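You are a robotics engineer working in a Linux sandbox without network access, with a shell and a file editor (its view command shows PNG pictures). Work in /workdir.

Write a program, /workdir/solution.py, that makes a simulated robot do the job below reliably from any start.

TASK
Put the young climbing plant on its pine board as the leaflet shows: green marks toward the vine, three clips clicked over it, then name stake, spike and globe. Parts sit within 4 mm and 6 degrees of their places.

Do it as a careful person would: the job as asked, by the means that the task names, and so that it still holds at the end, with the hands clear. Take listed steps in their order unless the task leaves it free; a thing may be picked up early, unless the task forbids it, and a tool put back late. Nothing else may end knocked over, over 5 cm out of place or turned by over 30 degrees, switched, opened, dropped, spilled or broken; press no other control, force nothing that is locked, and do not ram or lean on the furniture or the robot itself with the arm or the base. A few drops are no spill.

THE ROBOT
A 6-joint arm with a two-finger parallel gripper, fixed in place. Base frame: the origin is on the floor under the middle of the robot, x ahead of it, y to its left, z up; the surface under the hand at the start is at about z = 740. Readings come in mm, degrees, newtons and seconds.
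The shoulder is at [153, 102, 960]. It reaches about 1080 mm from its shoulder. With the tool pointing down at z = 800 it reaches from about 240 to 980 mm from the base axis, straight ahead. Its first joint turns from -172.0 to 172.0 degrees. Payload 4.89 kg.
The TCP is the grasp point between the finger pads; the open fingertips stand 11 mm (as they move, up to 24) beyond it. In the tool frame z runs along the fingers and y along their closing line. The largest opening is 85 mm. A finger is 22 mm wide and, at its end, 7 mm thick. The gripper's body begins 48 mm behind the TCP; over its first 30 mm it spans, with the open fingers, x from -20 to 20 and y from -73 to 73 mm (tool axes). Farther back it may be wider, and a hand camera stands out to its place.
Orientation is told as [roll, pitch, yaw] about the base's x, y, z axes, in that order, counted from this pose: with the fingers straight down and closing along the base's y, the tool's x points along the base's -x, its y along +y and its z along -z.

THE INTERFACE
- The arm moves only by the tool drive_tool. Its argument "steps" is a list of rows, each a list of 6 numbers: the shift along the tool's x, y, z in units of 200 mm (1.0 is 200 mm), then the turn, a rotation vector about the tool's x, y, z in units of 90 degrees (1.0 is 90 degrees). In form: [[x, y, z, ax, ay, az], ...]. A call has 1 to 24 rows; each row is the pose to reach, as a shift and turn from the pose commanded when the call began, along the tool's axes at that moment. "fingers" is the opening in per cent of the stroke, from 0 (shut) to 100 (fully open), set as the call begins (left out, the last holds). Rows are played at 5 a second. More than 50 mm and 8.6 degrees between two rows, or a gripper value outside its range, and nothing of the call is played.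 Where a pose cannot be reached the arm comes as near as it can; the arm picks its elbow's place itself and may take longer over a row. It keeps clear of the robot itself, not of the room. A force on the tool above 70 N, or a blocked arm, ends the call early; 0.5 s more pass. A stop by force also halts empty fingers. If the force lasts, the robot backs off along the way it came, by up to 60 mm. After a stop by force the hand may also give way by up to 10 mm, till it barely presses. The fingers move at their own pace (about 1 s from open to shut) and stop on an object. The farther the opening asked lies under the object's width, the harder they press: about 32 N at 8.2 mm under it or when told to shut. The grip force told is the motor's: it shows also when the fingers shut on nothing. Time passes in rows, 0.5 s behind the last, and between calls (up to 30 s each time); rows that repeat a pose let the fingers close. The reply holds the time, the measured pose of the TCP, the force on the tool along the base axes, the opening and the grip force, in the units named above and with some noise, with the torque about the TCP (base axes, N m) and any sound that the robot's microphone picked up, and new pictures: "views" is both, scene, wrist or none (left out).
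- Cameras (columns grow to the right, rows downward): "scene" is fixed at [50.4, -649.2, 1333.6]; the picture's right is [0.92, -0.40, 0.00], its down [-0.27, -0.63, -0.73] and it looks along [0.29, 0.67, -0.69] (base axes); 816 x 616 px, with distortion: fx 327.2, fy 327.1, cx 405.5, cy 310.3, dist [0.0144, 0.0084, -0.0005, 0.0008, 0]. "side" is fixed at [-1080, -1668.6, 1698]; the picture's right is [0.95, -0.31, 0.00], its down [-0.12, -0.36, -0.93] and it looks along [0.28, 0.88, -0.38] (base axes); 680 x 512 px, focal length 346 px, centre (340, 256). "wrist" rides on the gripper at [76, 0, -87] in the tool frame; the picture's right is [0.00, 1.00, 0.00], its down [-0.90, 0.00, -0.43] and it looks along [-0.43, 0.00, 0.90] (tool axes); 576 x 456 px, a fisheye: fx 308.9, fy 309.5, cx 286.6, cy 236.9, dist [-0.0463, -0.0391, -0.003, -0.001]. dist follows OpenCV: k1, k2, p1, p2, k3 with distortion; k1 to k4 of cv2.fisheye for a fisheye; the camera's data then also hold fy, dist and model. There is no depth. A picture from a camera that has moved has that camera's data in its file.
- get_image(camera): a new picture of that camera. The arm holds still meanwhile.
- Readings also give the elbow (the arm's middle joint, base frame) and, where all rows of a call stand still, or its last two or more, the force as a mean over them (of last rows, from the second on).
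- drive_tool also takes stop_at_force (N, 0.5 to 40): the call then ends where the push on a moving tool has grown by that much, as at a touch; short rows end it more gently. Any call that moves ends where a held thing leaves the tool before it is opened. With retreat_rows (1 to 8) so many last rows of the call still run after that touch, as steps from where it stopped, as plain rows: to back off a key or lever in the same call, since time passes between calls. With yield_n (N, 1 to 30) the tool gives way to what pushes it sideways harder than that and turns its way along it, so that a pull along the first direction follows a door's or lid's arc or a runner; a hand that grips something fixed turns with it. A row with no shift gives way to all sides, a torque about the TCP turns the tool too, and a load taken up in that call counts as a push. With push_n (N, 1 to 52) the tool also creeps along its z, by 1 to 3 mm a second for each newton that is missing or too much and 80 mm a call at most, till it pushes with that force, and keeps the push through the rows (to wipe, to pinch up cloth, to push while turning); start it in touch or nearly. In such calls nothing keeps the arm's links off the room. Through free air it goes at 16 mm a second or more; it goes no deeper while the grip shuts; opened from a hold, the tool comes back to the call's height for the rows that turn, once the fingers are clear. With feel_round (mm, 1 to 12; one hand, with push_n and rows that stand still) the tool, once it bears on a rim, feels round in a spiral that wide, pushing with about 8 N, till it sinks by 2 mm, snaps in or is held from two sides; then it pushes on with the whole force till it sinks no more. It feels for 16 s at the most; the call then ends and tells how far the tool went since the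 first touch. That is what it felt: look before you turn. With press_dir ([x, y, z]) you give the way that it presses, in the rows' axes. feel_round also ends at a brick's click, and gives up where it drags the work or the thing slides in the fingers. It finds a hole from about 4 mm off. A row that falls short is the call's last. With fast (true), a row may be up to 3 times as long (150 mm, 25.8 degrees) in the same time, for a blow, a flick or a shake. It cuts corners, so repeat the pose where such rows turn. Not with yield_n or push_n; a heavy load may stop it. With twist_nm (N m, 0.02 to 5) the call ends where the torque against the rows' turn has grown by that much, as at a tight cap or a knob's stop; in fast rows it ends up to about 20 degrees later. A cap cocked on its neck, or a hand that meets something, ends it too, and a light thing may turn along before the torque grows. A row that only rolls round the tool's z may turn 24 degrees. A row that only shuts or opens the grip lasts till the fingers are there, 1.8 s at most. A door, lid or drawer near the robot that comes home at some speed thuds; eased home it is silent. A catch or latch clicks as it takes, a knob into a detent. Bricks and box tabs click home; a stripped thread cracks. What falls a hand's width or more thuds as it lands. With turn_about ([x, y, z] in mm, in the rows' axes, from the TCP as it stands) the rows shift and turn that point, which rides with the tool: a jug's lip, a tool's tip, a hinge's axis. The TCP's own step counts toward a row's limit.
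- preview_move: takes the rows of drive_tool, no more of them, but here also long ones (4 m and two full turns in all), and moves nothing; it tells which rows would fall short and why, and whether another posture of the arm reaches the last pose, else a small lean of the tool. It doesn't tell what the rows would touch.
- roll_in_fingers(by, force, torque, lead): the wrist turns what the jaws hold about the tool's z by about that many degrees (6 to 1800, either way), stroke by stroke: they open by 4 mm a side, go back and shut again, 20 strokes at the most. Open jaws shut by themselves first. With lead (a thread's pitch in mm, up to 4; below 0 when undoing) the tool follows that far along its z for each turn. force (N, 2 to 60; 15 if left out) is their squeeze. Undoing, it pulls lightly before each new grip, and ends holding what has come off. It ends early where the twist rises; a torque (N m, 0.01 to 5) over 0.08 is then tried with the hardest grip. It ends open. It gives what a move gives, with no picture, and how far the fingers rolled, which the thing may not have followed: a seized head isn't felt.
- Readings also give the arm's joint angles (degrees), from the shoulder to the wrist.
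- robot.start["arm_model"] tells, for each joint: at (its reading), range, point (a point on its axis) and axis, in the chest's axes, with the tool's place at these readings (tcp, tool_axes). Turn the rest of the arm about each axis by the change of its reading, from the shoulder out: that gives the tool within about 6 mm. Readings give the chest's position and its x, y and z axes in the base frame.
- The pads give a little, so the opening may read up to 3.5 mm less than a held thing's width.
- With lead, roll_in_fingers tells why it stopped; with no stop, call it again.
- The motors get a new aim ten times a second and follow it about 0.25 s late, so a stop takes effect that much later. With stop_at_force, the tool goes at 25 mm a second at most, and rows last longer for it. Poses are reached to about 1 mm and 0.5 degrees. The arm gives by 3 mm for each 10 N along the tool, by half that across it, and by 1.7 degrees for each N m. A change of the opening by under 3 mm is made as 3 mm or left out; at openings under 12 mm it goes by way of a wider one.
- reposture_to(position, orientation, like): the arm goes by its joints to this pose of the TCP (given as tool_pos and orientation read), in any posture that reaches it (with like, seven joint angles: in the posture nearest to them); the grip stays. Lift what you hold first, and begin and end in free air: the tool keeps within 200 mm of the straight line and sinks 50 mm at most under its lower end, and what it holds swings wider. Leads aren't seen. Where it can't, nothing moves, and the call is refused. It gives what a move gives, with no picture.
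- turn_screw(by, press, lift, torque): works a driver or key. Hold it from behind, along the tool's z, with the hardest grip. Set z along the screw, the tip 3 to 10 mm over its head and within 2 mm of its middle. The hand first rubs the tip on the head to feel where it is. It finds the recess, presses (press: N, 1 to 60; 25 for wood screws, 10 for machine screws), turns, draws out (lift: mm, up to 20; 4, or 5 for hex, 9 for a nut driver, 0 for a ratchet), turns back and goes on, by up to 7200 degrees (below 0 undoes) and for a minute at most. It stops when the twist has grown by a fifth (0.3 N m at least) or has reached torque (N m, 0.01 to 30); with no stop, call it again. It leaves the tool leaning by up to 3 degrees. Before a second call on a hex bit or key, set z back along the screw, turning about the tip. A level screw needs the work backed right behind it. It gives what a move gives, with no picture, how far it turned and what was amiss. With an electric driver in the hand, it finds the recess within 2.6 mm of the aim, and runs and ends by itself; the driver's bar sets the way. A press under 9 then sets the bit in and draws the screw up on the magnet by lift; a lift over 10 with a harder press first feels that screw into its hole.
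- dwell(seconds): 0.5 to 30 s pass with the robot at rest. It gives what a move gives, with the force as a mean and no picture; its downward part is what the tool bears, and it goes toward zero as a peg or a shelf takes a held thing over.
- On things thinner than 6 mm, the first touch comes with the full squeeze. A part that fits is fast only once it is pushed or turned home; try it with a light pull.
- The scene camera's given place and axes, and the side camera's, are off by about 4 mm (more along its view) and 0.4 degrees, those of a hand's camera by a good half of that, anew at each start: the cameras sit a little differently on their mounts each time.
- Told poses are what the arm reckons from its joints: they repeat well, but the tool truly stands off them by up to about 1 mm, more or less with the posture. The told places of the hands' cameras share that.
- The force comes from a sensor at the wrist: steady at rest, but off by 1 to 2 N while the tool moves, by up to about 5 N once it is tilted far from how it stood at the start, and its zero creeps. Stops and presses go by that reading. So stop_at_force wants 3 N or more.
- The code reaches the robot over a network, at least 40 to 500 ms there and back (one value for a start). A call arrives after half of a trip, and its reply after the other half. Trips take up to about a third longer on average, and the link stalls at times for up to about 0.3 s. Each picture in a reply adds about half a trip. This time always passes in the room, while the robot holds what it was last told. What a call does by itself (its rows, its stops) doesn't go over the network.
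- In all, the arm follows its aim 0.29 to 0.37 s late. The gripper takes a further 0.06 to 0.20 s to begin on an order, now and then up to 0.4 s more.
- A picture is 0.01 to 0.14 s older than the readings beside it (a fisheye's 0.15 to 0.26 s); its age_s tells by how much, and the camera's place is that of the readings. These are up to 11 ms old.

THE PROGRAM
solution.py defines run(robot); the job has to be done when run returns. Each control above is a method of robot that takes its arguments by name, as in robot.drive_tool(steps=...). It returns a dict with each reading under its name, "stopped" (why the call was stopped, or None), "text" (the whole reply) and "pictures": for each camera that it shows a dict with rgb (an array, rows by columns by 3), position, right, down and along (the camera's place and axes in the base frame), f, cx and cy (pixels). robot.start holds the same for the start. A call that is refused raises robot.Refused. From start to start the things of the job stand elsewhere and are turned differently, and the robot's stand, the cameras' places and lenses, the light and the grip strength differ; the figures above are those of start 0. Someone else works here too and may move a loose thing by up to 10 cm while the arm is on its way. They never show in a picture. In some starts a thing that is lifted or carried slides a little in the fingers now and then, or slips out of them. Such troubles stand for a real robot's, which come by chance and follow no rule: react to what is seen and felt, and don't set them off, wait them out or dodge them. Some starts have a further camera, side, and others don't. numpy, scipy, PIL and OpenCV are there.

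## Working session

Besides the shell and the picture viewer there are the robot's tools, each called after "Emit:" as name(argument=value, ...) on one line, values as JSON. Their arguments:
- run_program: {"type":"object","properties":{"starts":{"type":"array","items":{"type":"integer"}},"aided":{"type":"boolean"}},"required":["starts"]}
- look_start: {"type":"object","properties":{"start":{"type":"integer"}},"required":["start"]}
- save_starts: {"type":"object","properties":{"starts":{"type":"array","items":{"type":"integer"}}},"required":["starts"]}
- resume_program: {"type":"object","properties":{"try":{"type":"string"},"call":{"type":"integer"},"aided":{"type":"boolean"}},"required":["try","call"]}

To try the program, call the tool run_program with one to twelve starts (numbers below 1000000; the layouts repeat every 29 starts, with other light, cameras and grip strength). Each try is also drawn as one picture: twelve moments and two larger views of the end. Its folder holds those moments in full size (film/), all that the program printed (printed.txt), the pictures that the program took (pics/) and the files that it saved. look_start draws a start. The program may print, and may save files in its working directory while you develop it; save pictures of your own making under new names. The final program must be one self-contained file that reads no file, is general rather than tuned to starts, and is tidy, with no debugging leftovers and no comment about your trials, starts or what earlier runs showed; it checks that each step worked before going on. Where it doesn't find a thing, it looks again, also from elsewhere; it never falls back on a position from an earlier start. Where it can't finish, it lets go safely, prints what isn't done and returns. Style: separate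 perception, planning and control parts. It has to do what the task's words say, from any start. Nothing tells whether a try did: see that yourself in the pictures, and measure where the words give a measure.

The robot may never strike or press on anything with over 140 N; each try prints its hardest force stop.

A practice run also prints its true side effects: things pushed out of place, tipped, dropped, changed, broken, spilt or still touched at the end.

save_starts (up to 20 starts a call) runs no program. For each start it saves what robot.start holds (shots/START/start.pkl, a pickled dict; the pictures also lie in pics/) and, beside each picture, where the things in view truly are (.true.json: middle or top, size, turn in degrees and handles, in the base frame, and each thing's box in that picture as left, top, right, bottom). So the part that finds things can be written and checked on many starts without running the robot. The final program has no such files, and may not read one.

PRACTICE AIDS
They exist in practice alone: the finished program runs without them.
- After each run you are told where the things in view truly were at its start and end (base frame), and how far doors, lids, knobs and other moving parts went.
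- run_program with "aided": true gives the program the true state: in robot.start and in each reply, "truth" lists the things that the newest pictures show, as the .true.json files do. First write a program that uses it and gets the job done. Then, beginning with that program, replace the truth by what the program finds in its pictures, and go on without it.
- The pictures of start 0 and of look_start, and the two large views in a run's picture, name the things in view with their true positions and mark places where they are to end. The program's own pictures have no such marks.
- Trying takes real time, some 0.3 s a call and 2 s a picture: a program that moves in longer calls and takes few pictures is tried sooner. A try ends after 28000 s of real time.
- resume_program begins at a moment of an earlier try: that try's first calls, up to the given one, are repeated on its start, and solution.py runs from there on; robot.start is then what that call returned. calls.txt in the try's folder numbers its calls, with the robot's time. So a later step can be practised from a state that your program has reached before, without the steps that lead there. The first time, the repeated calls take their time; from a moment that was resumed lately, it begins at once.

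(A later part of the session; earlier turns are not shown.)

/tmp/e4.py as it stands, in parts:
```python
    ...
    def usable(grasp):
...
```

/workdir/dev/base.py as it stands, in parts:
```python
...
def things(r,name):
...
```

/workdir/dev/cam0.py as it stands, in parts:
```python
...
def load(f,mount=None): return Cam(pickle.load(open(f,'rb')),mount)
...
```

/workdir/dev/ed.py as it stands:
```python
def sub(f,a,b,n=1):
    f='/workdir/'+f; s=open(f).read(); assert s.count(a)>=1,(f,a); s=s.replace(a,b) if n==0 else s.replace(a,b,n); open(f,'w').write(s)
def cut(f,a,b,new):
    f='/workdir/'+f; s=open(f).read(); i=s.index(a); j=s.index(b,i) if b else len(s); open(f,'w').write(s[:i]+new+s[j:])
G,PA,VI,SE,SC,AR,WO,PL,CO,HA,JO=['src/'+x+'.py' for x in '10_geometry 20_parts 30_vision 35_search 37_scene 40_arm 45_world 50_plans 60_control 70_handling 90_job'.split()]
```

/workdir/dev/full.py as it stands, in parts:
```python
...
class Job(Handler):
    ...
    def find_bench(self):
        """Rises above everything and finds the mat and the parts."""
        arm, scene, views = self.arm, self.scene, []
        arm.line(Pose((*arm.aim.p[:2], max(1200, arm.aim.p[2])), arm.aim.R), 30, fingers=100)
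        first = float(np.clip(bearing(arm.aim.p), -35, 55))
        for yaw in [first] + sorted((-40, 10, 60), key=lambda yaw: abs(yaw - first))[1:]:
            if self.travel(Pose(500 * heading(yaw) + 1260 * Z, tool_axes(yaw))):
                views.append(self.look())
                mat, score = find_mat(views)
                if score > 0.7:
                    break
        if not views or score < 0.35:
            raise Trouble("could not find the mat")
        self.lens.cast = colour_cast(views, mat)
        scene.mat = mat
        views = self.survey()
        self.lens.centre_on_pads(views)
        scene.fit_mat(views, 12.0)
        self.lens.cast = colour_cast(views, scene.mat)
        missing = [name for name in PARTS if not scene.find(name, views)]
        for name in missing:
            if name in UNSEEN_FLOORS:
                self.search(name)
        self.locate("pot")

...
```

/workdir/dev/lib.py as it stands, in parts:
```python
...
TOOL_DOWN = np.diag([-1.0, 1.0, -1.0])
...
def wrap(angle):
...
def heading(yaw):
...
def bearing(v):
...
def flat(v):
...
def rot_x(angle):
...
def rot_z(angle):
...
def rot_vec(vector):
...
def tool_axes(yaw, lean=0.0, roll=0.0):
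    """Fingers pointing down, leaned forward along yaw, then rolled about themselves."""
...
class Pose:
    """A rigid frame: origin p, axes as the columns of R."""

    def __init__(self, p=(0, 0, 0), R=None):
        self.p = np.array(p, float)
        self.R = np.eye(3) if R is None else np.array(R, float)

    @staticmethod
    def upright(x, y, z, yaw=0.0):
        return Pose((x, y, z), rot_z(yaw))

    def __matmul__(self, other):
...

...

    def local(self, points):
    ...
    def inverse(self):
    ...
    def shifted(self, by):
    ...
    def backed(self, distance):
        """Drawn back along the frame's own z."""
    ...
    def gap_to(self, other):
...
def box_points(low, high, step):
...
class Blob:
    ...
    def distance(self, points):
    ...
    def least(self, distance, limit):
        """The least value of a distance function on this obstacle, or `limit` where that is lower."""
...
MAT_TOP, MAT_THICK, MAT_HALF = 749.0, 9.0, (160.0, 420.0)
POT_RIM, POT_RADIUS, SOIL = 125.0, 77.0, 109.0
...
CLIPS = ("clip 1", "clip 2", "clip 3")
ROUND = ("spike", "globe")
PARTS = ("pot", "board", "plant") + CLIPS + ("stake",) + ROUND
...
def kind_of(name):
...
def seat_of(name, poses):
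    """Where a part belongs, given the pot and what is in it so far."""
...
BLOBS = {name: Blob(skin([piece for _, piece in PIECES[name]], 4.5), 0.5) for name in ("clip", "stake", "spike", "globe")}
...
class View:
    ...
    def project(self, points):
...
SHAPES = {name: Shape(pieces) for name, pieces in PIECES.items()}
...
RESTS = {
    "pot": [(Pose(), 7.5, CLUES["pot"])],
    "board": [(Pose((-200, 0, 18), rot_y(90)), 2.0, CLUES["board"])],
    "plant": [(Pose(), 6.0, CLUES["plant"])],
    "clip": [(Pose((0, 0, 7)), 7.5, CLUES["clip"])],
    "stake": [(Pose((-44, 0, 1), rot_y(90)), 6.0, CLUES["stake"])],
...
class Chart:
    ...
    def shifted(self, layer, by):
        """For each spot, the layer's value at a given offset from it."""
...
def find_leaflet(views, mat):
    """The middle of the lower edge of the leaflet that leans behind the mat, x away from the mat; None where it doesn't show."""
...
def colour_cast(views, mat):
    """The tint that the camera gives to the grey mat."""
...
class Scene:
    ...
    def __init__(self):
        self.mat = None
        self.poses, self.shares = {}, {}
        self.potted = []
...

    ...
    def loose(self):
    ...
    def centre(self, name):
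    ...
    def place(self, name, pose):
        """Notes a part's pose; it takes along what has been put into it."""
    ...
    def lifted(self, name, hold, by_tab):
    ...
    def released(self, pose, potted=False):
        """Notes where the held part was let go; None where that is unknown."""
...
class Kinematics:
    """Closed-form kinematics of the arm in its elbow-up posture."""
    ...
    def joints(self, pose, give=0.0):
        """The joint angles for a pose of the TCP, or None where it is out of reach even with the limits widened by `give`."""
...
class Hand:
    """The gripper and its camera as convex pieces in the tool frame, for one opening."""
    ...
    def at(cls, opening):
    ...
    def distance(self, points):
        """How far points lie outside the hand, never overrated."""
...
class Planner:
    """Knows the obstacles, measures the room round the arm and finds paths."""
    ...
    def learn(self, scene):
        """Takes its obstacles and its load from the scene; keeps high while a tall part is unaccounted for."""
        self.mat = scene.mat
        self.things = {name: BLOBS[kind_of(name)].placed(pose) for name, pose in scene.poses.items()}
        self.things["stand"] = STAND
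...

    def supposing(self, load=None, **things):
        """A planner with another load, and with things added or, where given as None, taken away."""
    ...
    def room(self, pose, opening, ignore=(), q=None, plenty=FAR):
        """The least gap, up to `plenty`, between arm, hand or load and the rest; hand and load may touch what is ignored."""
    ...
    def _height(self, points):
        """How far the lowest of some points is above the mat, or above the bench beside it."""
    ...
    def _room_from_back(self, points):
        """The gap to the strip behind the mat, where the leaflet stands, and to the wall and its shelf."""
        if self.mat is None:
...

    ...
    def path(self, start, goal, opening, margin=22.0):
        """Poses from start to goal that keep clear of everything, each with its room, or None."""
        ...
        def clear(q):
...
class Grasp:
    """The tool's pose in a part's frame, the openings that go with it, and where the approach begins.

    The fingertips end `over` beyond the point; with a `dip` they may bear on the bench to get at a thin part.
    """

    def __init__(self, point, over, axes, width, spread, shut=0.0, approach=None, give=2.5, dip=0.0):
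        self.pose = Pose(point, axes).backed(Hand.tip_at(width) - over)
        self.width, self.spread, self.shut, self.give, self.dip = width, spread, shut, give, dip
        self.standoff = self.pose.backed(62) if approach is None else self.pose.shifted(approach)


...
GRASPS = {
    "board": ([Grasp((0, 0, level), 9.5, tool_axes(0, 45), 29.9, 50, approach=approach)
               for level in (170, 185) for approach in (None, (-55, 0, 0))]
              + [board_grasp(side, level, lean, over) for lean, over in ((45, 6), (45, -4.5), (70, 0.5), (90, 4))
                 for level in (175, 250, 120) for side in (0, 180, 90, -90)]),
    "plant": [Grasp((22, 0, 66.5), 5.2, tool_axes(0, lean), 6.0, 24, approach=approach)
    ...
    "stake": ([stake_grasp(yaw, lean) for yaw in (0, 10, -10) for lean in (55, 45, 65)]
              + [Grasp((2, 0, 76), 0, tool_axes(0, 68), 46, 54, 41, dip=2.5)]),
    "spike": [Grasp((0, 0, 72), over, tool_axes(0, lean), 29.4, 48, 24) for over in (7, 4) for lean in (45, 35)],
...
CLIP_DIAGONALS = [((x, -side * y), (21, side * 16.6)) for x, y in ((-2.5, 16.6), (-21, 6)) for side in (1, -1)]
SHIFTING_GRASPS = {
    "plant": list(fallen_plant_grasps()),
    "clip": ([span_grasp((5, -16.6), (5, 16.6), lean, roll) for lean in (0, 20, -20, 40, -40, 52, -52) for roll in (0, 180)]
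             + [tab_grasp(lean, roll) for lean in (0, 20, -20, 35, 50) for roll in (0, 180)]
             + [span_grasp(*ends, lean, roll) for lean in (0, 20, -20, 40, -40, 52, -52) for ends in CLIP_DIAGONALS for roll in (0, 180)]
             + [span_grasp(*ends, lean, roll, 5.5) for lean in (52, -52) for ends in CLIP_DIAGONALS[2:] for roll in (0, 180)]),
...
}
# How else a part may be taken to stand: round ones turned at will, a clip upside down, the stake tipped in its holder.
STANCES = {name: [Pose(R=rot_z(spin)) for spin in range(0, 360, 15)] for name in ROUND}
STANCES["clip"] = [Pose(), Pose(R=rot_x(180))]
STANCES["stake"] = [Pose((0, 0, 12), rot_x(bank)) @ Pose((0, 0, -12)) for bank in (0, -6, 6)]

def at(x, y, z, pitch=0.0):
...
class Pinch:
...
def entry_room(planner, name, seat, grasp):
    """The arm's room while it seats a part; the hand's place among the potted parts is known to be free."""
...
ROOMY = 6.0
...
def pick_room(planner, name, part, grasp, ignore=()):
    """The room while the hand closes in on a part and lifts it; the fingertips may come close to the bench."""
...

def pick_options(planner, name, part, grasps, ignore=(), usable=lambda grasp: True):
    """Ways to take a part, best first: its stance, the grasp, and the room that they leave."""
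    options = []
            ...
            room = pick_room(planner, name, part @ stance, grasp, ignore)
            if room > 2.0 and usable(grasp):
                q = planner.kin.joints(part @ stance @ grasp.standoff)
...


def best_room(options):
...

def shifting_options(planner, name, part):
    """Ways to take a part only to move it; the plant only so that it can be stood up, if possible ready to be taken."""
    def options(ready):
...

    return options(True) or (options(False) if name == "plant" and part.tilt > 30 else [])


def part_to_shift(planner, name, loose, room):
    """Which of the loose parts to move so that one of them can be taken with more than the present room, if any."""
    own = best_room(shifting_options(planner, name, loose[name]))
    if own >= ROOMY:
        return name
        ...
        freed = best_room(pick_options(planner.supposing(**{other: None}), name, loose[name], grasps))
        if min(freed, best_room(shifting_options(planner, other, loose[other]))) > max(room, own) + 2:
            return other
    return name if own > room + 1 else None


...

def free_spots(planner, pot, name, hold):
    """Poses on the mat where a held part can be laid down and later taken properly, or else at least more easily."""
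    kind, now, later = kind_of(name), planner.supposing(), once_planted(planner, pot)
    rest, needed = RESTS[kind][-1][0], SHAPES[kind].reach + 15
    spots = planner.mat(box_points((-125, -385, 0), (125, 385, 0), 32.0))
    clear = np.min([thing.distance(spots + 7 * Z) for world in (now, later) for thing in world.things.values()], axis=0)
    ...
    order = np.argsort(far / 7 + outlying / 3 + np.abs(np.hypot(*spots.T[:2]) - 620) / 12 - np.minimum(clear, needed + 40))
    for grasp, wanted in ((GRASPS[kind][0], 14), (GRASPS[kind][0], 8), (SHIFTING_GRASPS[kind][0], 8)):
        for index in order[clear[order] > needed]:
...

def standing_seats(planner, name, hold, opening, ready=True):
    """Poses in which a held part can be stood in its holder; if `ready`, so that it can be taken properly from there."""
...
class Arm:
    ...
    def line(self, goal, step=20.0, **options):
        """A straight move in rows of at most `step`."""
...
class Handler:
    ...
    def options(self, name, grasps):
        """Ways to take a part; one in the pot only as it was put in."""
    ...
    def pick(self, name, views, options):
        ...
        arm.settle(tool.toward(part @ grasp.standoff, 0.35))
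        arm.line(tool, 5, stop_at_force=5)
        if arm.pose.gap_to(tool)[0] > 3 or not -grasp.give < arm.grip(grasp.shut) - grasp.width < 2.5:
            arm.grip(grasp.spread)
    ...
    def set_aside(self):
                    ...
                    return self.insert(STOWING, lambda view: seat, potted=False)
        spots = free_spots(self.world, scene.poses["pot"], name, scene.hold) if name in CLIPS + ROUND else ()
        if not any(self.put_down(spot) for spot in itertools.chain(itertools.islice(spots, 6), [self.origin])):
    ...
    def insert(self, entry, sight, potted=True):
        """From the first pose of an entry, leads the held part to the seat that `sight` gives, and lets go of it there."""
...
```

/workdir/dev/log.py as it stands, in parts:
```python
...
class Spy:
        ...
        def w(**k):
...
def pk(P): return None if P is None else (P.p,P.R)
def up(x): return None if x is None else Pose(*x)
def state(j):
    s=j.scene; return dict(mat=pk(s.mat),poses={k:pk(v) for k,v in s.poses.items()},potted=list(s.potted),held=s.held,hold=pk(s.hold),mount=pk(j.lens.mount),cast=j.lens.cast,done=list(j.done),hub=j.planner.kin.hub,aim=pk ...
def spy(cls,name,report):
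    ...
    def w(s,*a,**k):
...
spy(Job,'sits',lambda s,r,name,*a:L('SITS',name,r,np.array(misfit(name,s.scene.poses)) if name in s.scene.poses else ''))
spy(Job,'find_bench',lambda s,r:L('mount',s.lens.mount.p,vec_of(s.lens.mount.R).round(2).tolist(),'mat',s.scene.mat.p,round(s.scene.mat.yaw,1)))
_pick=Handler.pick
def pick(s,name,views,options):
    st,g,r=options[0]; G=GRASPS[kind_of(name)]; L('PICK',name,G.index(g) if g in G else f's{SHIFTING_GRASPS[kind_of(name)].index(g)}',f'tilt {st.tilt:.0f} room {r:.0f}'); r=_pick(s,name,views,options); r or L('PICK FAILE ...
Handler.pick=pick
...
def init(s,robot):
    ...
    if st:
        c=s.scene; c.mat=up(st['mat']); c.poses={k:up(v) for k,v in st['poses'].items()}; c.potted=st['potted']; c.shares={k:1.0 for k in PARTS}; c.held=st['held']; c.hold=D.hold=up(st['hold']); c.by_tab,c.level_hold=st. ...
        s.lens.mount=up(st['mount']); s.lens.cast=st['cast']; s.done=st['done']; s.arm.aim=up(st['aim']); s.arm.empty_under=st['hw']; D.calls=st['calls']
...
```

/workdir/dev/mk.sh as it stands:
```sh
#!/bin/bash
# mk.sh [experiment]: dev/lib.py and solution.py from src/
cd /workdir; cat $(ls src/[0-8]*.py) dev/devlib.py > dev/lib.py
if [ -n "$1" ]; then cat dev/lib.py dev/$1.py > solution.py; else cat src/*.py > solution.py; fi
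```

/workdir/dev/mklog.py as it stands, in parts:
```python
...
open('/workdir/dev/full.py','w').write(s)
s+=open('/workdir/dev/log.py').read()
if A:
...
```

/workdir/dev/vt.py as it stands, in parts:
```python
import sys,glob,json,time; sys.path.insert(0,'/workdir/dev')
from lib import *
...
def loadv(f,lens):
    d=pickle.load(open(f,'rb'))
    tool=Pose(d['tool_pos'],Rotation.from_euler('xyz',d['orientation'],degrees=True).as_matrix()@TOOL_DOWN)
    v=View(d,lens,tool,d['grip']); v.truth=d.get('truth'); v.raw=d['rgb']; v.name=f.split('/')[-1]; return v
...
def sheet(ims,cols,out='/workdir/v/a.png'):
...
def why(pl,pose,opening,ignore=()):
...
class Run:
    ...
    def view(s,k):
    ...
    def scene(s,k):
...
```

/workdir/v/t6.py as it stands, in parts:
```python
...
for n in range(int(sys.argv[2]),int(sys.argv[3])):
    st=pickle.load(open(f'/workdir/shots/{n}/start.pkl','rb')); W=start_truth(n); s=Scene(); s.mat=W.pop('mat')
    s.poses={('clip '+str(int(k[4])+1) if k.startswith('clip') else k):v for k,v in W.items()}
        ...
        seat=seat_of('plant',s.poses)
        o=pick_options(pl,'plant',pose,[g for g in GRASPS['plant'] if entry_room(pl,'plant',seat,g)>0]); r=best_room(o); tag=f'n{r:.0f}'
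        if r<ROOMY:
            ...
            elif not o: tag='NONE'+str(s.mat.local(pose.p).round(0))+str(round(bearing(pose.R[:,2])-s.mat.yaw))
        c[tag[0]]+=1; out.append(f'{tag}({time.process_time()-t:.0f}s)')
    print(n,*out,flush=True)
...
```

View /workdir/v/a.png

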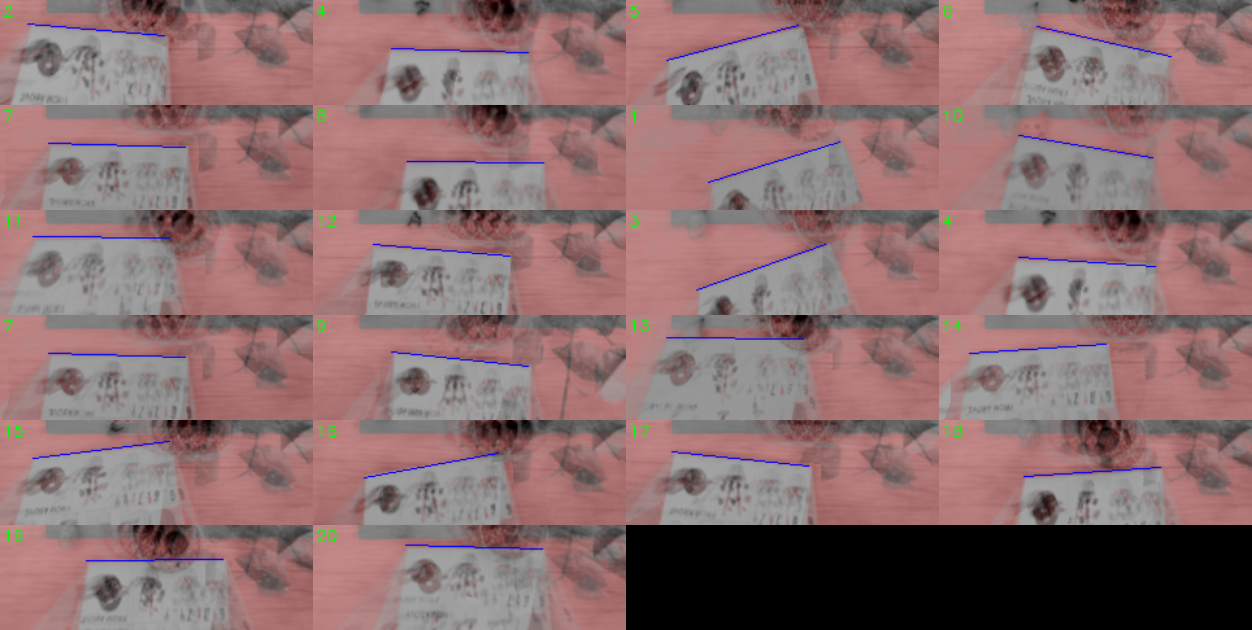

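```bash
cd /workdir/dev && cat > /tmp/e.py <<'E'
from ed import *
sub(SC,'''        self.mat = None
        self.poses, self.shares''','''        self.mat, self.leaflet = None, None
        self.poses, self.shares''')
sub(WO,'''        self.mat = None
        self.load = None''','''        self.mat, self.leaflet = None, None
        self.load = None''')
sub(WO,'''        self.mat = scene.mat
''','''        self.mat, self.leaflet = scene.mat, scene.leaflet
''')
cut(WO,'''        """The gap to the strip behind the mat''','''    @staticmethod
    def _room_from_self''','''        """The gap to the leaflet, which may stand anywhere behind the mat till it is seen, and to the wall and its shelf."""
        if self.mat is None:
            return math.inf
        depth, side, height = (self.leaflet or self.mat @ Pose((185, 0, -MAT_THICK))).local(points).T
        leaflet = np.max([0.58 * height - 0.81 * depth - 3, height - 285, np.abs(side) - (235 if self.leaflet else math.inf)], axis=0)
        depth, _, height = self.mat.local(points).T
        return min(leaflet.min(), np.maximum(250 - depth, 700 - height).min(), 410 - depth.max())

''')
sub(JO,'''        self.lens.cast = colour_cast(views, scene.mat)
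''','''        self.lens.cast = colour_cast(views, scene.mat)
        scene.leaflet = find_leaflet(views, scene.mat)
''')
sub('dev/log.py',"dict(mat=pk(s.mat),","dict(mat=pk(s.mat),leaflet=pk(s.leaflet),")
sub('dev/log.py',"c.mat=up(st['mat']);","c.mat=up(st['mat']); c.leaflet=up(st.get('leaflet'));")
sub('dev/log.py',"'mat',s.scene.mat.p,","'leaflet',s.scene.leaflet and s.scene.mat.local(s.scene.leaflet.p),'mat',s.scene.mat.p,")
sub('dev/vt.py',"c.mat=up(st['mat']);","c.mat=up(st['mat']); c.leaflet=up(st.get('leaflet'));")
E
PYTHONPATH=. python3 /tmp/e.py; cd ..; dev/mk.sh; cat > v/t19.py <<'E'
# scenes from real runs, with leaflet -> v/scenes.pkl
import sys,os; sys.path.insert(0,'/workdir/dev')
from vt import *
out={}
for d in sorted(glob.glob('/workdir/runs/05[23]*')+glob.glob('/workdir/runs/040*')):
    R=Run(d.split('/')[-1]); ks=[k for k in R.keys if 'survey<find_bench' in R.meta[k]['where']]; V=[R.view(k) for k in ks]; s=R.scene('board')
    s.leaflet=find_leaflet(V,s.mat); out[R.n]=s
pickle.dump(out,open('/workdir/v/scenes.pkl','wb'))
E
python3 v/t19.py; cat > v/mc.py <<'E'
# mc.py name mode seed count : can a fallen part be taken?
import sys,collections; sys.path.insert(0,'/workdir/dev')
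from vt import *
name,mode,seed,count=sys.argv[1],sys.argv[2],int(sys.argv[3]),int(sys.argv[4]); kind=kind_of(name)
P=BLOBS[kind].points; H=ConvexHull(P); com=np.array({'clip':(-2,0,0),'spike':(0,0,53),'globe':(0,0,64),'stake':(0,0,60),'board':(0,0,203)}[kind])
rests={}
for eq,s in zip(H.equations,H.simplices):
    n=eq[:3]; q=com-(n@com+eq[3])*n; w=np.linalg.lstsq(np.vstack([P[s].T,np.ones(3)]),np.r_[q,1],rcond=None)[0]
    if w.min()>-0.05: rests[tuple(np.round(n*8))]=n
rests=list(rests.values())
if kind in ROUND: rests=[(RESTS[kind][1][0].R.T@-Z)]+([Z] if 'up' in mode else [])
if kind in('stake','board'): rests=[X,-X]
if kind=='clip': rests=[n for n in rests if abs(n[0])<.9 and (abs(n[2])<.5)==('side' in mode)]; print(np.round(rests,2))
rng=np.random.default_rng(seed); c=collections.Counter(); S=pickle.load(open('/workdir/v/scenes.pkl','rb'))
for n,s0 in S.items():
    st=pickle.load(open(f'/workdir/shots/{n}/start.pkl','rb')); s=copy.deepcopy(s0); pl=Planner(Kinematics(st))
    if name not in s.poses: continue
    p0=s.centre(name)
    for o in PARTS[1:PARTS.index(name)]: s.poses[o]=seat_of(o,s.poses); s.potted.append(o)
    out=[]
    for i in range(count):
        for _ in range(200):
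            R=rot_z(rng.uniform(0,360))@Rotation.align_vectors([-Z],[rests[rng.integers(len(rests))]])[0].as_matrix()
            if 'soil' in mode: spot=s.poses['pot']((rng.uniform(-55,5),rng.uniform(-50,50),0)); z=749+SOIL
            else: f=rng.uniform(0,1)*('way' in mode); spot=p0+f*(s.poses['pot']((-90,0,0))-p0)+rng.normal(size=3)*45; z=749-9*((np.abs(s.mat.local(spot)[:2])-MAT_HALF).max()>0)
            pose=Pose(np.r_[spot[:2],0],R)@Pose(-com); pose.p[2]+=z+.3-pose(P)[:,2].min()
            s.place(name,pose); pl.learn(s); B=pl.things[name]; loc=s.mat.local(B.points)
            if 'soil' in mode and np.hypot(*s.poses['pot'].local(B.points).T[:2]).max()>72: continue
            if min(B.least(t.distance,10) for k,t in pl.things.items() if k!=name and not('soil' in mode and k=='pot'))>-.5*('soil' in mode)-1 and pl._room_from_back(B.points)>-3 and pl._height(B.points)>-2 and loc[:,0].min()>-230 and np.abs(loc[:,1]).max()<560: break
        else: continue
        t=time.process_time(); pose=s.poses[name]; seat=seat_of(name,s.poses)
        o=pick_options(pl,name,pose,[g for g in GRASPS[kind] if entry_room(pl,name,seat,g)>0]); r=best_room(o); tag=f'n{r:.0f}'
        if r<ROOMY:
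            other=part_to_shift(pl,name,s.loose,r)
            if other==name:
                o2=shifting_options(pl,name,pose); g=o2[0][1]; tag=f's{SHIFTING_GRASPS[kind].index(g)}/{o2[0][2]:.0f}'
                s.lifted(name,g.pose.inverse(),False); pl.learn(s)
                if not any(standing_seats(pl,name,s.hold,g.width)) and not (name in CLIPS+ROUND and any(free_spots(pl,s.poses['pot'],name,s.hold))): tag='X'+tag
                s.released(pose)
            elif other: tag='o'+other[0]
            elif not o: tag='NONE'; pickle.dump((n,s),open(f'/workdir/v/none{c["N"]}.pkl','wb')); tag+=str((s.poses['pot'] if 'soil' in mode else s.mat).local(s.centre(name))[:2].round(0))
        c[tag[0]]+=1; out.append(f'{tag}'+(f'({time.process_time()-t:.0f}s)' if time.process_time()-t>8 else ''))
    if 'v' in mode: print(n,*out,flush=True)
    else: c['list']=0; [print(n,x,end='; ') for x in out if x[0] in 'NX' or '(' in x]
print(name,mode,dict(c))
E
(timeout 550 python3 v/mc.py spike near 0 4; timeout 300 python3 v/mc.py stake near 0 3) > v/o1.txt 2>&1 & (timeout 550 python3 v/mc.py globe near 0 4;  timeout 300 python3 v/mc.py 'clip 2' soil 0 3) > v/o2.txt 2>&1; wait; cat v/o1.txt v/o2.txt
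```

```text
5 NONE[ 185. -115.]; 7 NONE[-59. -74.]; 8 NONE[  18. -166.]; 1 NONE[  -2. -189.]; 1 NONE[  23. -170.]; 1 NONE[  92. -192.]; 1 NONE[  25. -173.]; 10 NONE[  81. -161.]; 11 NONE[  38. -231.]; 11 NONE[  -9. -154.]; 3 NONE[  -7. -202.]; 15 NONE[  39. -165.]; 18 NONE[  27. -201.]; spike near {'n': 32, 'list': 0, 's': 33, 'N': 13, 'o': 2}
Traceback (most recent call last):
  File "/workdir/v/mc.py", line 5, in <module>
    P=BLOBS[kind].points; H=ConvexHull(P); com=np.array({'clip':(-2,0,0),'spike':(0,0,53),'globe':(0,0,64),'stake':(0,0,60),'board':(0,0,203)}[kind])
                            ~~~~~~~~~~^^^
  File "scipy/spatial/_qhull.pyx", line 2492, in scipy.spatial._qhull.ConvexHull.__init__
  File "scipy/spatial/_qhull.pyx", line 356, in scipy.spatial._qhull._Qhull.__init__
scipy.spatial._qhull.QhullError: QH6013 qhull input error: input is less than 3-dimensional since all points have the same x coordinate   -1

While executing:  | qhull i Qt
Options selected for Qhull 2020.2.r 2020/08/31:
  run-id 2004024692  incidence  Qtriangulate  _pre-merge  _zero-centrum
  _max-width 88  Error-roundoff 9.5e-14  _one-merge 6.6e-13
  _near-inside 3.3e-12  Visible-distance 1.9e-13  U-max-coplanar 1.9e-13
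  Width-outside 3.8e-13  _wide-facet 1.1e-12  _maxoutside 7.6e-13

2 NONE[   0. -178.]; 2 NONE[  64. -241.]; 4 NONE[  15. -302.]; 4 NONE[  64. -317.]; 4 NONE[  52. -330.]; 5 NONE[  11. -461.]; 6 NONE[  97. -290.]; 8 NONE[  63. -393.]; 8 NONE[ 160. -398.]; 1 NONE[  91. -300.]; 11 NONE[ -14. -277.]; 11 NONE[ -90. -317.]; 9 NONE[  59. -333.]; 13 NONE[ 139. -300.]; 13 NONE[ 103. -311.]; 13 NONE[ 127. -399.]; 14 NONE[ -57. -303.]; 16 NONE[  65. -257.]; 18 NONE[  39. -252.]; 18 NONE[ 169. -278.]; 19 NONE[  63. -353.]; 20 NONE[  93. -381.]; 20 NONE[  73. -358.]; 20 NONE[ 119. -282.]; 20 NONE[  94. -354.]; globe near {'n': 37, 's': 18, 'N': 25, 'list': 0}
[[-0. -0. -1.]
 [-0. -0.  1.]]
2 NONE[ 3. 32.]; 2 NONE[ -4. -44.]; 2 NONE[-1.  4.]; 4 NONE[-15.  10.]; 4 NONE[ 3. 47.]; 4 NONE[ 0. 44.]; 5 NONE[-30.  38.]; 5 NONE[-16. -42.]; 6 NONE[-35. -33.]; 6 NONE[-14. -32.]; 6 NONE[-30.  10.]; 7 NONE[-28.  28.]; 7 NONE[-23.  27.]; 7 NONE[-27. -28.]; 8 NONE[  1. -48.]; 8 NONE[-20. -46.]; 1 NONE[-40. -24.]; 1 NONE[-22.  33.]; 1 NONE[  1. -11.]; 10 NONE[ -4. -33.]; 10 NONE[ -3. -48.]; 10 NONE[-48.  17.]; 11 NONE[ -0. -37.]; 11 NONE[ 5. 30.]; 11 NONE[-37.  37.]; 12 NONE[ 1. 41.]; 12 NONE[ -2. -24.]; 12 NONE[-10. -34.]; 3 NONE[-1.  5.]; 3 NONE[-26.  26.]; 9 NONE[-31.  36.]; 9 NONE[-10.  40.]; 9 NONE[-23. -33.]; 13 NONE[-34.  20.]; 13 NONE[ -8. -43.]; 13 NONE[-24.  32.]; 14 NONE[  2. -44.]; 14 NONE[-31. -16.]; 14 NONE[-25.  -9.]; 15 NONE[-48.  22.]; 15 NONE[-34.  30.]; 15 NONE[-35.  -8.]; 16 NONE[ -6. -35.]; 16 NONE[ 2. 36.]; 16 NONE[ 2. 46.]; 17 NONE[-11. -21.]; 17 NONE[-48. -12.]; 17 NONE[-5. 38.]; 18 NONE[-23.  29.]; 18 NONE[-43. -12.]; 19 NONE[-37. -32.]; 19 NONE[-12. -15.]; 19 NONE[-45.   0.]; 20 NONE[-43.   5.]; 20 NONE[-12.  24.]; 20 NONE[-20.  18.]; clip 2 soil {'N': 56, 'list': 0, 'n':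 2, 's': 2}
```

```bash
cd /workdir && cat > v/dg.py <<'E'
import sys; sys.path.insert(0,'/workdir/dev')
from vt import *
name=sys.argv[1]; kind=kind_of(name)
for i in sys.argv[2:]:
    n,s=pickle.load(open(f'/workdir/v/none{i}.pkl','rb')); pl=Planner(Kinematics(pickle.load(open(f'/workdir/shots/{n}/start.pkl','rb')))); pl.learn(s); part=s.poses[name]; o=pl.supposing(**{name:None})
    C=[]
    for k,g in enumerate(SHIFTING_GRASPS.get(kind,GRASPS[kind])):
        for st in STANCES.get(name,[Pose()]):
            t=part@st@g.pose
            if t.R[2,2]<.1 and pl.kin.joints(t) is not None:
                C.append((min(o.room(t,g.spread)+1.8,o.room(t,g.width)+1.8,o.room(part@st@g.standoff,g.spread),o.room(t.shifted(30*Z),g.spread)),k,g,st,t))
    C.sort(key=lambda c:-c[0]); F=s.poses['pot'] if s.centre(name)[2]>840 else s.mat
    print(i,n,F.local(s.centre(name)).round(0),'yaw',round(wrap(bearing(part.R[:,0 if kind=='clip' else 2])-F.yaw)))
    for r,k,g,st,t in C[:2]: print('   ',k,f'{r:.0f} down {t.R[2,2]:.2f} az {wrap(bearing(t.R[:,2])-F.yaw):.0f}|',why(o,t,g.spread),'|',why(o,part@st@g.standoff,g.spread),'|',why(o,t.shifted(30*Z),g.spread))
E
python3 v/dg.py 'clip 2' 6 8 10 11 12 16 21 23 24 38 39
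```

```text
6 5 [-30.  38. 117.] yaw -55
    74 -1 down -0.62 az -20| pot:-3 plant:1 |  | plant:-1
    75 -1 down -0.62 az -20| pot:-3 plant:1 |  | plant:-1
8 6 [-35. -33. 117.] yaw 109
    54 -4 down -0.77 az -10| pot:-6 plant:2 |  | clip 1:12
    55 -4 down -0.77 az -10| pot:-6 plant:2 |  | clip 1:12
10 6 [-30.  10. 117.] yaw -93
    63 2 down -0.77 az -31| pot:0 plant:4 |  | plant:8
    62 2 down -0.77 az -31| pot:0 plant:4 |  | plant:8
11 7 [-28.  28. 118.] yaw 102
    70 -2 down -0.62 az -16| pot:-4 plant:2 |  | plant:-1
    71 -2 down -0.62 az -16| pot:-4 plant:2 |  | plant:-1
12 7 [-23.  27. 118.] yaw -77
    62 -2 down -0.77 az -15| pot:-1 plant:1 |  | plant:-2
    63 -2 down -0.77 az -15| pot:-1 plant:1 |  | plant:-2
16 1 [-40. -24. 116.] yaw 101
    39 -4 down -0.94 az -17| pot:-6 board:8 plant:-4 clip 1:11 | plant:14 | board:8 plant:11 clip 1:7
    38 -4 down -0.94 az -17| pot:-6 plant:1 clip 1:11 |  | clip 1:7
21 10 [-48.  17. 119.] yaw 44
    36 -2 down -0.94 az -18| pot:-4 plant:10 |  | 
    37 -2 down -0.94 az -18| pot:-4 board:13 plant:10 |  | board:14 plant:9
23 11 [  5.  30. 117.] yaw 61
    52 -6 down -0.77 az -1| pot:-4 board:11 plant:-7 clip 1:5 |  | board:11 plant:-6 clip 1:-6
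    53 -6 down -0.77 az -1| pot:-4 board:11 plant:-7 clip 1:5 |  | board:11 plant:-6 clip 1:-6
24 11 [-37.  37. 117.] yaw 17
    52 -5 down -0.77 az -45| pot:-7 plant:-4 |  | plant:-3
    53 -5 down -0.77 az -45| pot:-7 plant:-4 |  | plant:-3
38 14 [-25.  -9. 117.] yaw -60
    75 1 down -0.62 az -24| pot:-1 plant:1 |  | plant:12 clip 1:3
    74 1 down -0.62 az -24| pot:-1 plant:1 |  | plant:12 clip 1:3
39 15 [-48.  22. 117.] yaw 40
    37 -4 down -0.94 az -21| pot:-6 board:14 plant:9 |  | board:15 plant:9
    36 -4 down -0.94 az -21| pot:-6 plant:9 |  | plant:12
```

```bash
cd /workdir && cat > v/t20.py <<'E'
import sys,os; sys.path.insert(0,'/workdir/dev')
from vt import *
C=[]
for d in sorted(glob.glob('/workdir/runs/05[23]*')+glob.glob('/workdir/runs/040*')):
    R=Run(d.split('/')[-1])
    for k in R.keys:
        st=R.meta[k]['state']
        if 'stake' in st['poses']:
            m=R.meta[k]; tool=Pose(m['tool_pos'],Rotation.from_euler('xyz',m['orientation'],degrees=True).as_matrix()@TOOL_DOWN); cam=tool@R.lens.mount; P=up(st['poses']['stake']); e=P.local(cam.p)-(0,0,74); c=cam.local(P((0,0,74)))
            if c[2]>0.75*np.linalg.norm(c): C.append((e[0]/np.linalg.norm(e)**2.5,d.split('/')[-1],k))
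C.sort(); ims=[]
for _,d,k in C[:2]+C[-12::2]:
    R=Run(d); v=R.view(k); P=R.scene(k).poses['stake']; c=v.project(P((0,0,66))); s=np.linalg.norm(v.pose.p-P.p)/90
    A=np.array([[s,0,130-s*c[0]],[0,s,130-s*c[1]]]); im=cv2.warpAffine(np.ascontiguousarray(v.raw[:,:,::-1]),A,(260,260),flags=cv2.INTER_CUBIC); cv2.putText(im,f'{d} {k} {_*1e4:.1f}',(2,12),0,.42,(255,0,255),1); ims.append(im)
sheet(ims,4)
E
python3 v/t20.py
```

```text
(no output)
```

View /workdir/v/a.png

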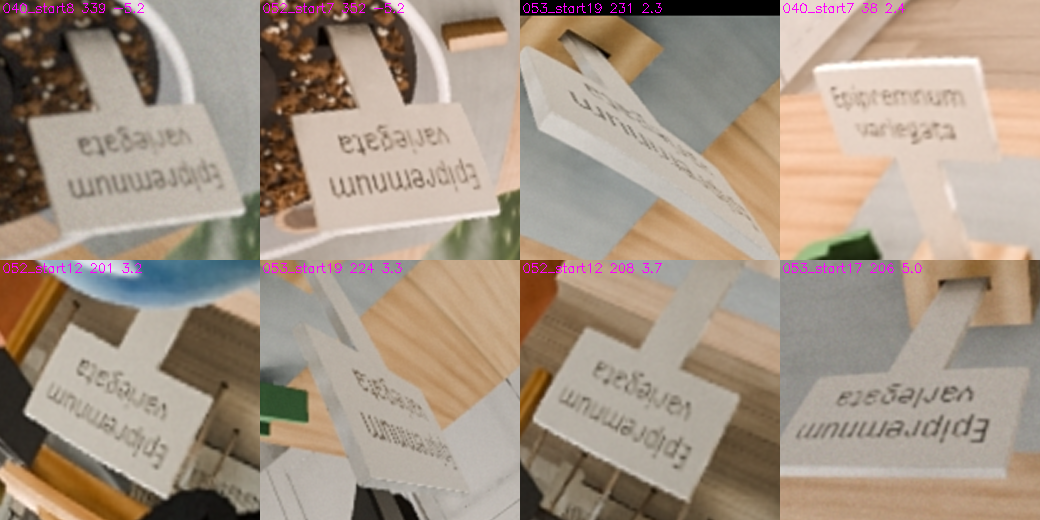

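```bash
cd /workdir && grep -h -A12 '"white name stake"' shots/0/pics/000_scene.true.json | tr -d '\n ' | cut -c1-300; echo; cd dev && cat > /tmp/e.py <<'E'
from ed import *
sub(PL,'''    The fingertips end `over` beyond the point; with a `dip` they may bear on the bench to get at a thin part.
    """

    def __init__(self, point, over, axes, width, spread, shut=0.0, approach=None, give=2.5, dip=0.0):''','''    The fingertips end `over` beyond the point; with a `dip` they press that far on, onto the bench under a thin part.
    """

    def __init__(self, point, over, axes, width, spread, shut=0.0, approach=62, give=2.5, dip=0.0):''')
sub(PL,"self.pose.backed(62) if approach is None else self.pose.shifted(approach)","self.pose.backed(approach) if np.isscalar(approach) else self.pose.shifted(approach)")
sub(PL,"for approach in (None, (-55, 0, 0))]","for approach in (62, (-55, 0, 0))]")
sub(PL,'''              + [Grasp((2, 0, 76), 0, tool_axes(0, 68), 46, 54, 41, dip=2.5)]),''','''              + [Grasp((1, 0, 74), 0, tool_axes(0, 90, roll), 46, 54, 40, dip=1.5) for roll in (0, 180)]),''')
sub(PL,'''# How else a part may be taken to stand: round ones turned at will, a clip upside down, the stake tipped in its holder.''',
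'''# Where a small part can be pinched as a last resort: a point, the closing line's heading and rise, and the width.
PINCH_SITES = {
    "clip": ([((-14, 0, 2.5), 90, 0, 12.0), ((4, 0, 2.5), 90, 0, 33.2), ((-14, 0, 0), 0, 90, 14.0)]
             + [site for side in (1, -1) for site in (((15, side * 15, 2.5), 90, 0, 3.3), ((7, side * 13.5, 2.5), 0, 0, 28.0),
                                                      ((2, side * 13, 0), 0, 90, 14.0))]
             + [((*np.add(one, other) / 2, 2.5), bearing(np.subtract(other, one)), 0, flat(np.subtract(other, one)))
                for one, other in CLIP_DIAGONALS]),
    "stake": [((0, 0, 74), 90, 0, 46.0), ((0, 0, 48), 90, 0, 12.0), ((0, 0, 81), 0, 0, 2.0), ((0, 16, 74), 0, 0, 2.0), ((0, -16, 74), 0, 0, 2.0)],
    "spike": [((0, 0, 65), 90, 0, 29.4), ((0, 0, 42), 90, 0, 20.5)],
    "globe": [((0, 0, 72), 90, rise, 47.6) for rise in (0, 25, 45)],
}


@functools.cache
def last_resort_grasps(kind):
    """Pinches with the tips or the corners of the pads, from every side on which the part itself leaves room."""
    grasps = []
    for (side, over), (point, yaw, rise, width) in itertools.product(((0, 5), (7, 4), (-7, 4)), PINCH_SITES.get(kind, [])):
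        for lean, roll in itertools.product(range(0, 360, 20), (0, 180)):
            axes = rot_z(yaw - 90) @ rot_x(rise) @ tool_axes(0, lean, roll)
            grasp = Grasp(point + side * axes[:, 0], over, axes, width, width + 9, max(width - 4.6, 0), 45, give=4.0)
            if all(Hand.at(opening).distance(grasp.pose.backed(by).local(BLOBS[kind].points)).min() > gap
                   for opening, by, gap in ((width + 3, 0, 0.5), (grasp.spread, 0, 1.5), (grasp.spread, 20, 1.5))):
                grasps.append(grasp)
    return grasps


# How else a part may be taken to stand: round ones turned at will, a clip upside down, the stake tipped in its holder.''')
sub(PL,'''def pick_options(planner, name, part, grasps, ignore=(), usable=lambda grasp: True):''','''def pick_options(planner, name, part, grasps, ignore=(), usable=lambda grasp: True, least=2.0):''')
sub(PL,"if room > 2.0 and usable(grasp):","if room > least and usable(grasp):")
sub(PL,'''    return options(True) or (options(False) if name == "plant" and part.tilt > 30 else [])
''','''    usual = options(True) or (options(False) if name == "plant" and part.tilt > 30 else [])
    if usual or not desperate:
        return usual
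    return pick_options(planner, name, part, last_resort_grasps(kind_of(name)), least=1.0)
''')
sub(PL,"def shifting_options(planner, name, part):","def shifting_options(planner, name, part, desperate=True):")
sub(PL,'''    own = best_room(shifting_options(planner, name, loose[name]))
''','''    own = best_room(shifting_options(planner, name, loose[name], desperate=False))
''')
sub(PL,'''        if min(freed, best_room(shifting_options(planner, other, loose[other]))) > max(room, own) + 2:
            return other
    return name if own > room + 1 else None
''','''        if min(freed, best_room(shifting_options(planner, other, loose[other], desperate=False))) > max(room, own) + 2:
            return other
    return name if own > room + 1 or room == own == -math.inf and shifting_options(planner, name, loose[name]) else None
''')
sub(PL,'''def free_spots(planner, pot, name, hold):''','''def laying_pose(name, hold, opening):
    """How a held part is let go on the bench: as it rests, or slanted by as much as the hand needs to keep clear."""
    kind, hand = kind_of(name), Hand.at(opening)
    rest = min((RESTS[kind][-1][0] @ stance for stance in STANCES[kind]), key=lambda rest: (rest @ hold.inverse()).R[2, 2])
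    lean = heading(bearing((rest @ hold.inverse()).R[:, 2]) + 90)
    for slant in range(0, 61, 12):
        part = Pose(R=rot_vec(slant * lean)) @ rest
        tool = part @ hold.inverse()
        lowest = min(part(BLOBS[kind].points)[:, 2].min(), tool(hand.pad_corners)[:, 2].min() - 0.5)
        if min(tool(hand.corners[len(hand.pad_corners):])[:, 2].min() - 4, tool.backed(242).p[2] - 90) > lowest:
            break
    return part.shifted(-lowest * Z), rest


def free_spots(planner, pot, name, hold, opening):''')
cut(PL,'''    rest, needed = RESTS[kind][-1][0], SHAPES''','''    spots = planner.mat(box_points((-125''','''    (laid, rest), needed = laying_pose(name, hold, opening), SHAPES[kind].reach + 15
''')
cut(PL,'''    for grasp, wanted in ((GRASPS[kind][0], 14)''','''def standing_seats''','''    proper = GRASPS[kind][-1 if kind == "stake" else 0]
    for grasp, wanted in ((proper, 14), (proper, 8), (SHIFTING_GRASPS.get(kind, [proper])[0], 8)):
        for index in order[clear[order] > needed]:
            for turn in (0, 30, -30, 60, -60, 90, -90, 135, -135, 180):
                spot = Pose.upright(*spots[index], bearing(spots[index]) + turn)
                tool = spot @ laid @ hold.inverse()
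                way = (tool, tool.shifted(50 * Z), tool.backed(55))
                if (all(now.room(pose, max(opening + 14, 56), ["floor"], plenty=wanted) >= wanted for pose in way)
                        and pick_room(later, name, spot @ RESTS[kind][-1][0], grasp) > wanted):
                    yield spot @ laid
                    break


''')
sub(PL,"return part.shifted(-lowest * Z), rest","return part.shifted(-lowest * Z)")
sub(PL,"(laid, rest), needed =","laid, needed =")
sub(PL,'''STANCES["stake"] = [Pose((0, 0, 12), rot_x(bank)) @ Pose((0, 0, -12)) for bank in (0, -6, 6)]''',
'''STANCES["stake"] = [Pose((0, 0, 12), rot_x(bank) @ rot_z(turn)) @ Pose((0, 0, -12)) for turn in (0, 180) for bank in (0, -6, 6)]''')
sub(PL,"the stake tipped in its holder.","the stake reversed or tipped in its holder.")
sub(HA,'''name, scene.hold) if name in CLIPS + ROUND else ()''','''name, scene.hold, self.arm.opening) if kind_of(name) in STANCES else ()''')
sub(HA,'''        arm.line(tool, 5, stop_at_force=5)
        if arm.pose.gap_to(tool)[0] > 3 or''','''        arm.line(tool.backed(-grasp.dip), 5, stop_at_force=5)
        if arm.pose.gap_to(tool)[0] > 3 or''')
sub('v/mc.py',"H=ConvexHull(P)","H=ConvexHull(P,qhull_options='QJ')")
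sub('v/mc.py',"tag=f's{SHIFTING_GRASPS[kind].index(g)}/{o2[0][2]:.0f}'","tag=f's{SHIFTING_GRASPS[kind].index(g)}/{o2[0][2]:.0f}' if g in SHIFTING_GRASPS.get(kind,[]) else f'r{last_resort_grasps(kind).index(g)}/{o2[0][2]:.0f}'")
sub('v/mc.py',"not (name in CLIPS+ROUND and any(free_spots(pl,s.poses['pot'],name,s.hold)))","not (kind in STANCES and any(free_spots(pl,s.poses['pot'],name,s.hold,g.width)))")
sub('v/mc.py',"none{c[\"N\"]}","none{kind}{c[\"N\"]}")
sub('v/dg.py',"none{i}","none{kind}{i}")
sub('v/dg.py',"enumerate(SHIFTING_GRASPS.get(kind,GRASPS[kind]))","enumerate(last_resort_grasps(kind))")
sub('dev/log.py',"f's{SHIFTING_GRASPS[kind_of(name)].index(g)}'","f's{SHIFTING_GRASPS[kind_of(name)].index(g)}' if g in SHIFTING_GRASPS.get(kind_of(name),[]) else f'sr{last_resort_grasps(kind_of(name)).index(g)}'")
E
PYTHONPATH=. python3 /tmp/e.py; cd ..; dev/mk.sh; python3 -c "
import sys,time; sys.path.insert(0,'dev')
from vt import *
for k in PINCH_SITES: t=time.time(); print(k,len(last_resort_grasps(k)),time.time()-t)
print(STANCES['stake'][3].tilt)
"
(timeout 280 python3 v/mc.py spike near 0 4; timeout 280 python3 v/mc.py stake near 0 3) > v/o1.txt 2>&1 & (timeout 280 python3 v/mc.py globe near 0 4;  timeout 280 python3 v/mc.py 'clip 2' soil 0 3) > v/o2.txt 2>&1; wait; cat v/o1.txt v/o2.txt
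```

```text
{"time_s":0.0,"things":[{"name":"fillednurserypot","centre":[581.0,-280.0,811.0],"size":[154.0,154.0,125.0],"yaw":-91.0,"tilt":0,"foot_top_z":[749.0,874.0],"box":[518,268,601,347]},{"name":"notchedpineboard","centre":[431.0,-66.0,767.0],"size":[30.0,400.0,12.0],"yaw":-1.0,"tilt":0,"foot_top_z":[761.

clip 946 1.1020779609680176
stake 438 0.34848546981811523
spike 166 0.22941112518310547
globe 252 0.44950342178344727
0.0
5 NONE[ 185. -115.]; 1 NONE[  23. -170.]; 1 NONE[  25. -173.]; 18 NONE[  27. -201.]; spike near {'n': 32, 'list': 0, 's': 33, 'N': 4, 'r': 9, 'o': 2}
2 NONE[-167. -323.]; 4 NONE[-130. -379.]; 4 NONE[-145. -327.]; 4 NONE[-130. -340.]; 5 NONE[   1. -339.]; 5 NONE[  29. -370.]; 6 NONE[-112. -329.]; 8 NONE[ -24. -326.]; 8 NONE[-136. -363.]; 8 NONE[-142. -353.]; 1 NONE[ -11. -352.]; 10 NONE[-150. -383.]; 11 NONE[ -12. -356.]; 11 NONE[ -61. -356.]; 11 NONE[ -75. -313.]; 3 NONE[ -70. -383.]; 3 NONE[ -59. -371.]; 3 NONE[ -20. -332.]; 13 NONE[ -40. -362.]; 13 NONE[ -72. -393.]; 13 NONE[  42. -394.]; 14 NONE[ -99. -371.]; 14 NONE[-151. -386.]; 14 NONE[ -50. -307.]; 15 NONE[ -55. -392.]; 16 NONE[ -85. -372.]; 16 NONE[-117. -264.]; 17 NONE[ -50. -398.]; 17 NONE[ -76. -289.]; 18 NONE[ -69. -311.]; 18 NONE[-117. -382.]; 18 NONE[ -54. -316.]; 19 NONE[ -96. -293.]; 19 NONE[-154. -352.]; 20 NONE[-132. -300.]; 20 NONE[ -87. -241.]; 20 NONE[-160. -387.]; stake near {'r': 1, 'N': 37, 'n': 18, 'list': 0, 'o': 4}
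globe near {'n': 37, 's': 18, 'r': 25, 'list': 0}
[[ 0.61 -0.    0.79]
 [ 0.84  0.   -0.55]
 [ 0.   -0.   -1.  ]
 [ 0.    0.    1.  ]
 [ 0.    0.82  0.57]]
2 NONE[ 1. 34.]; 2 NONE[ 7. 47.]; 4 NONE[ 0. 44.]; 6 NONE[-12.  44.]; 6 NONE[-13.  42.]; 7 NONE[-3. 46.]; 8 NONE[  3. -45.]; 8 NONE[-20. -46.]; 1 NONE[-40. -25.]; 1 NONE[-22.  32.]; 1 NONE[ -4. -34.]; 10 NONE[  1. -44.]; 10 NONE[ -6. -47.]; 10 NONE[-48.  17.]; 11 NONE[  4. -37.]; 11 NONE[ 4. 29.]; 11 NONE[-37.  37.]; 12 NONE[ 2. 42.]; 12 NONE[-14. -33.]; 3 NONE[-19.  44.]; 3 NONE[-24.  23.]; 9 NONE[-8. 43.]; 9 NONE[-26. -32.]; 9 NONE[-35.  23.]; 13 NONE[ -6. -41.]; 13 NONE[  1. -42.]; 15 NONE[ 3. 35.]; 16 NONE[-7. 41.]; 18 NONE[-41.   7.]; 19 NONE[-12.  20.]; 19 NONE[-19.  21.]; 20 NONE[-27. -24.]; 20 NONE[-22. -32.]; clip 2 soil {'N': 33, 'r': 17, 'list': 0, 'n': 1, 's': 9}
```

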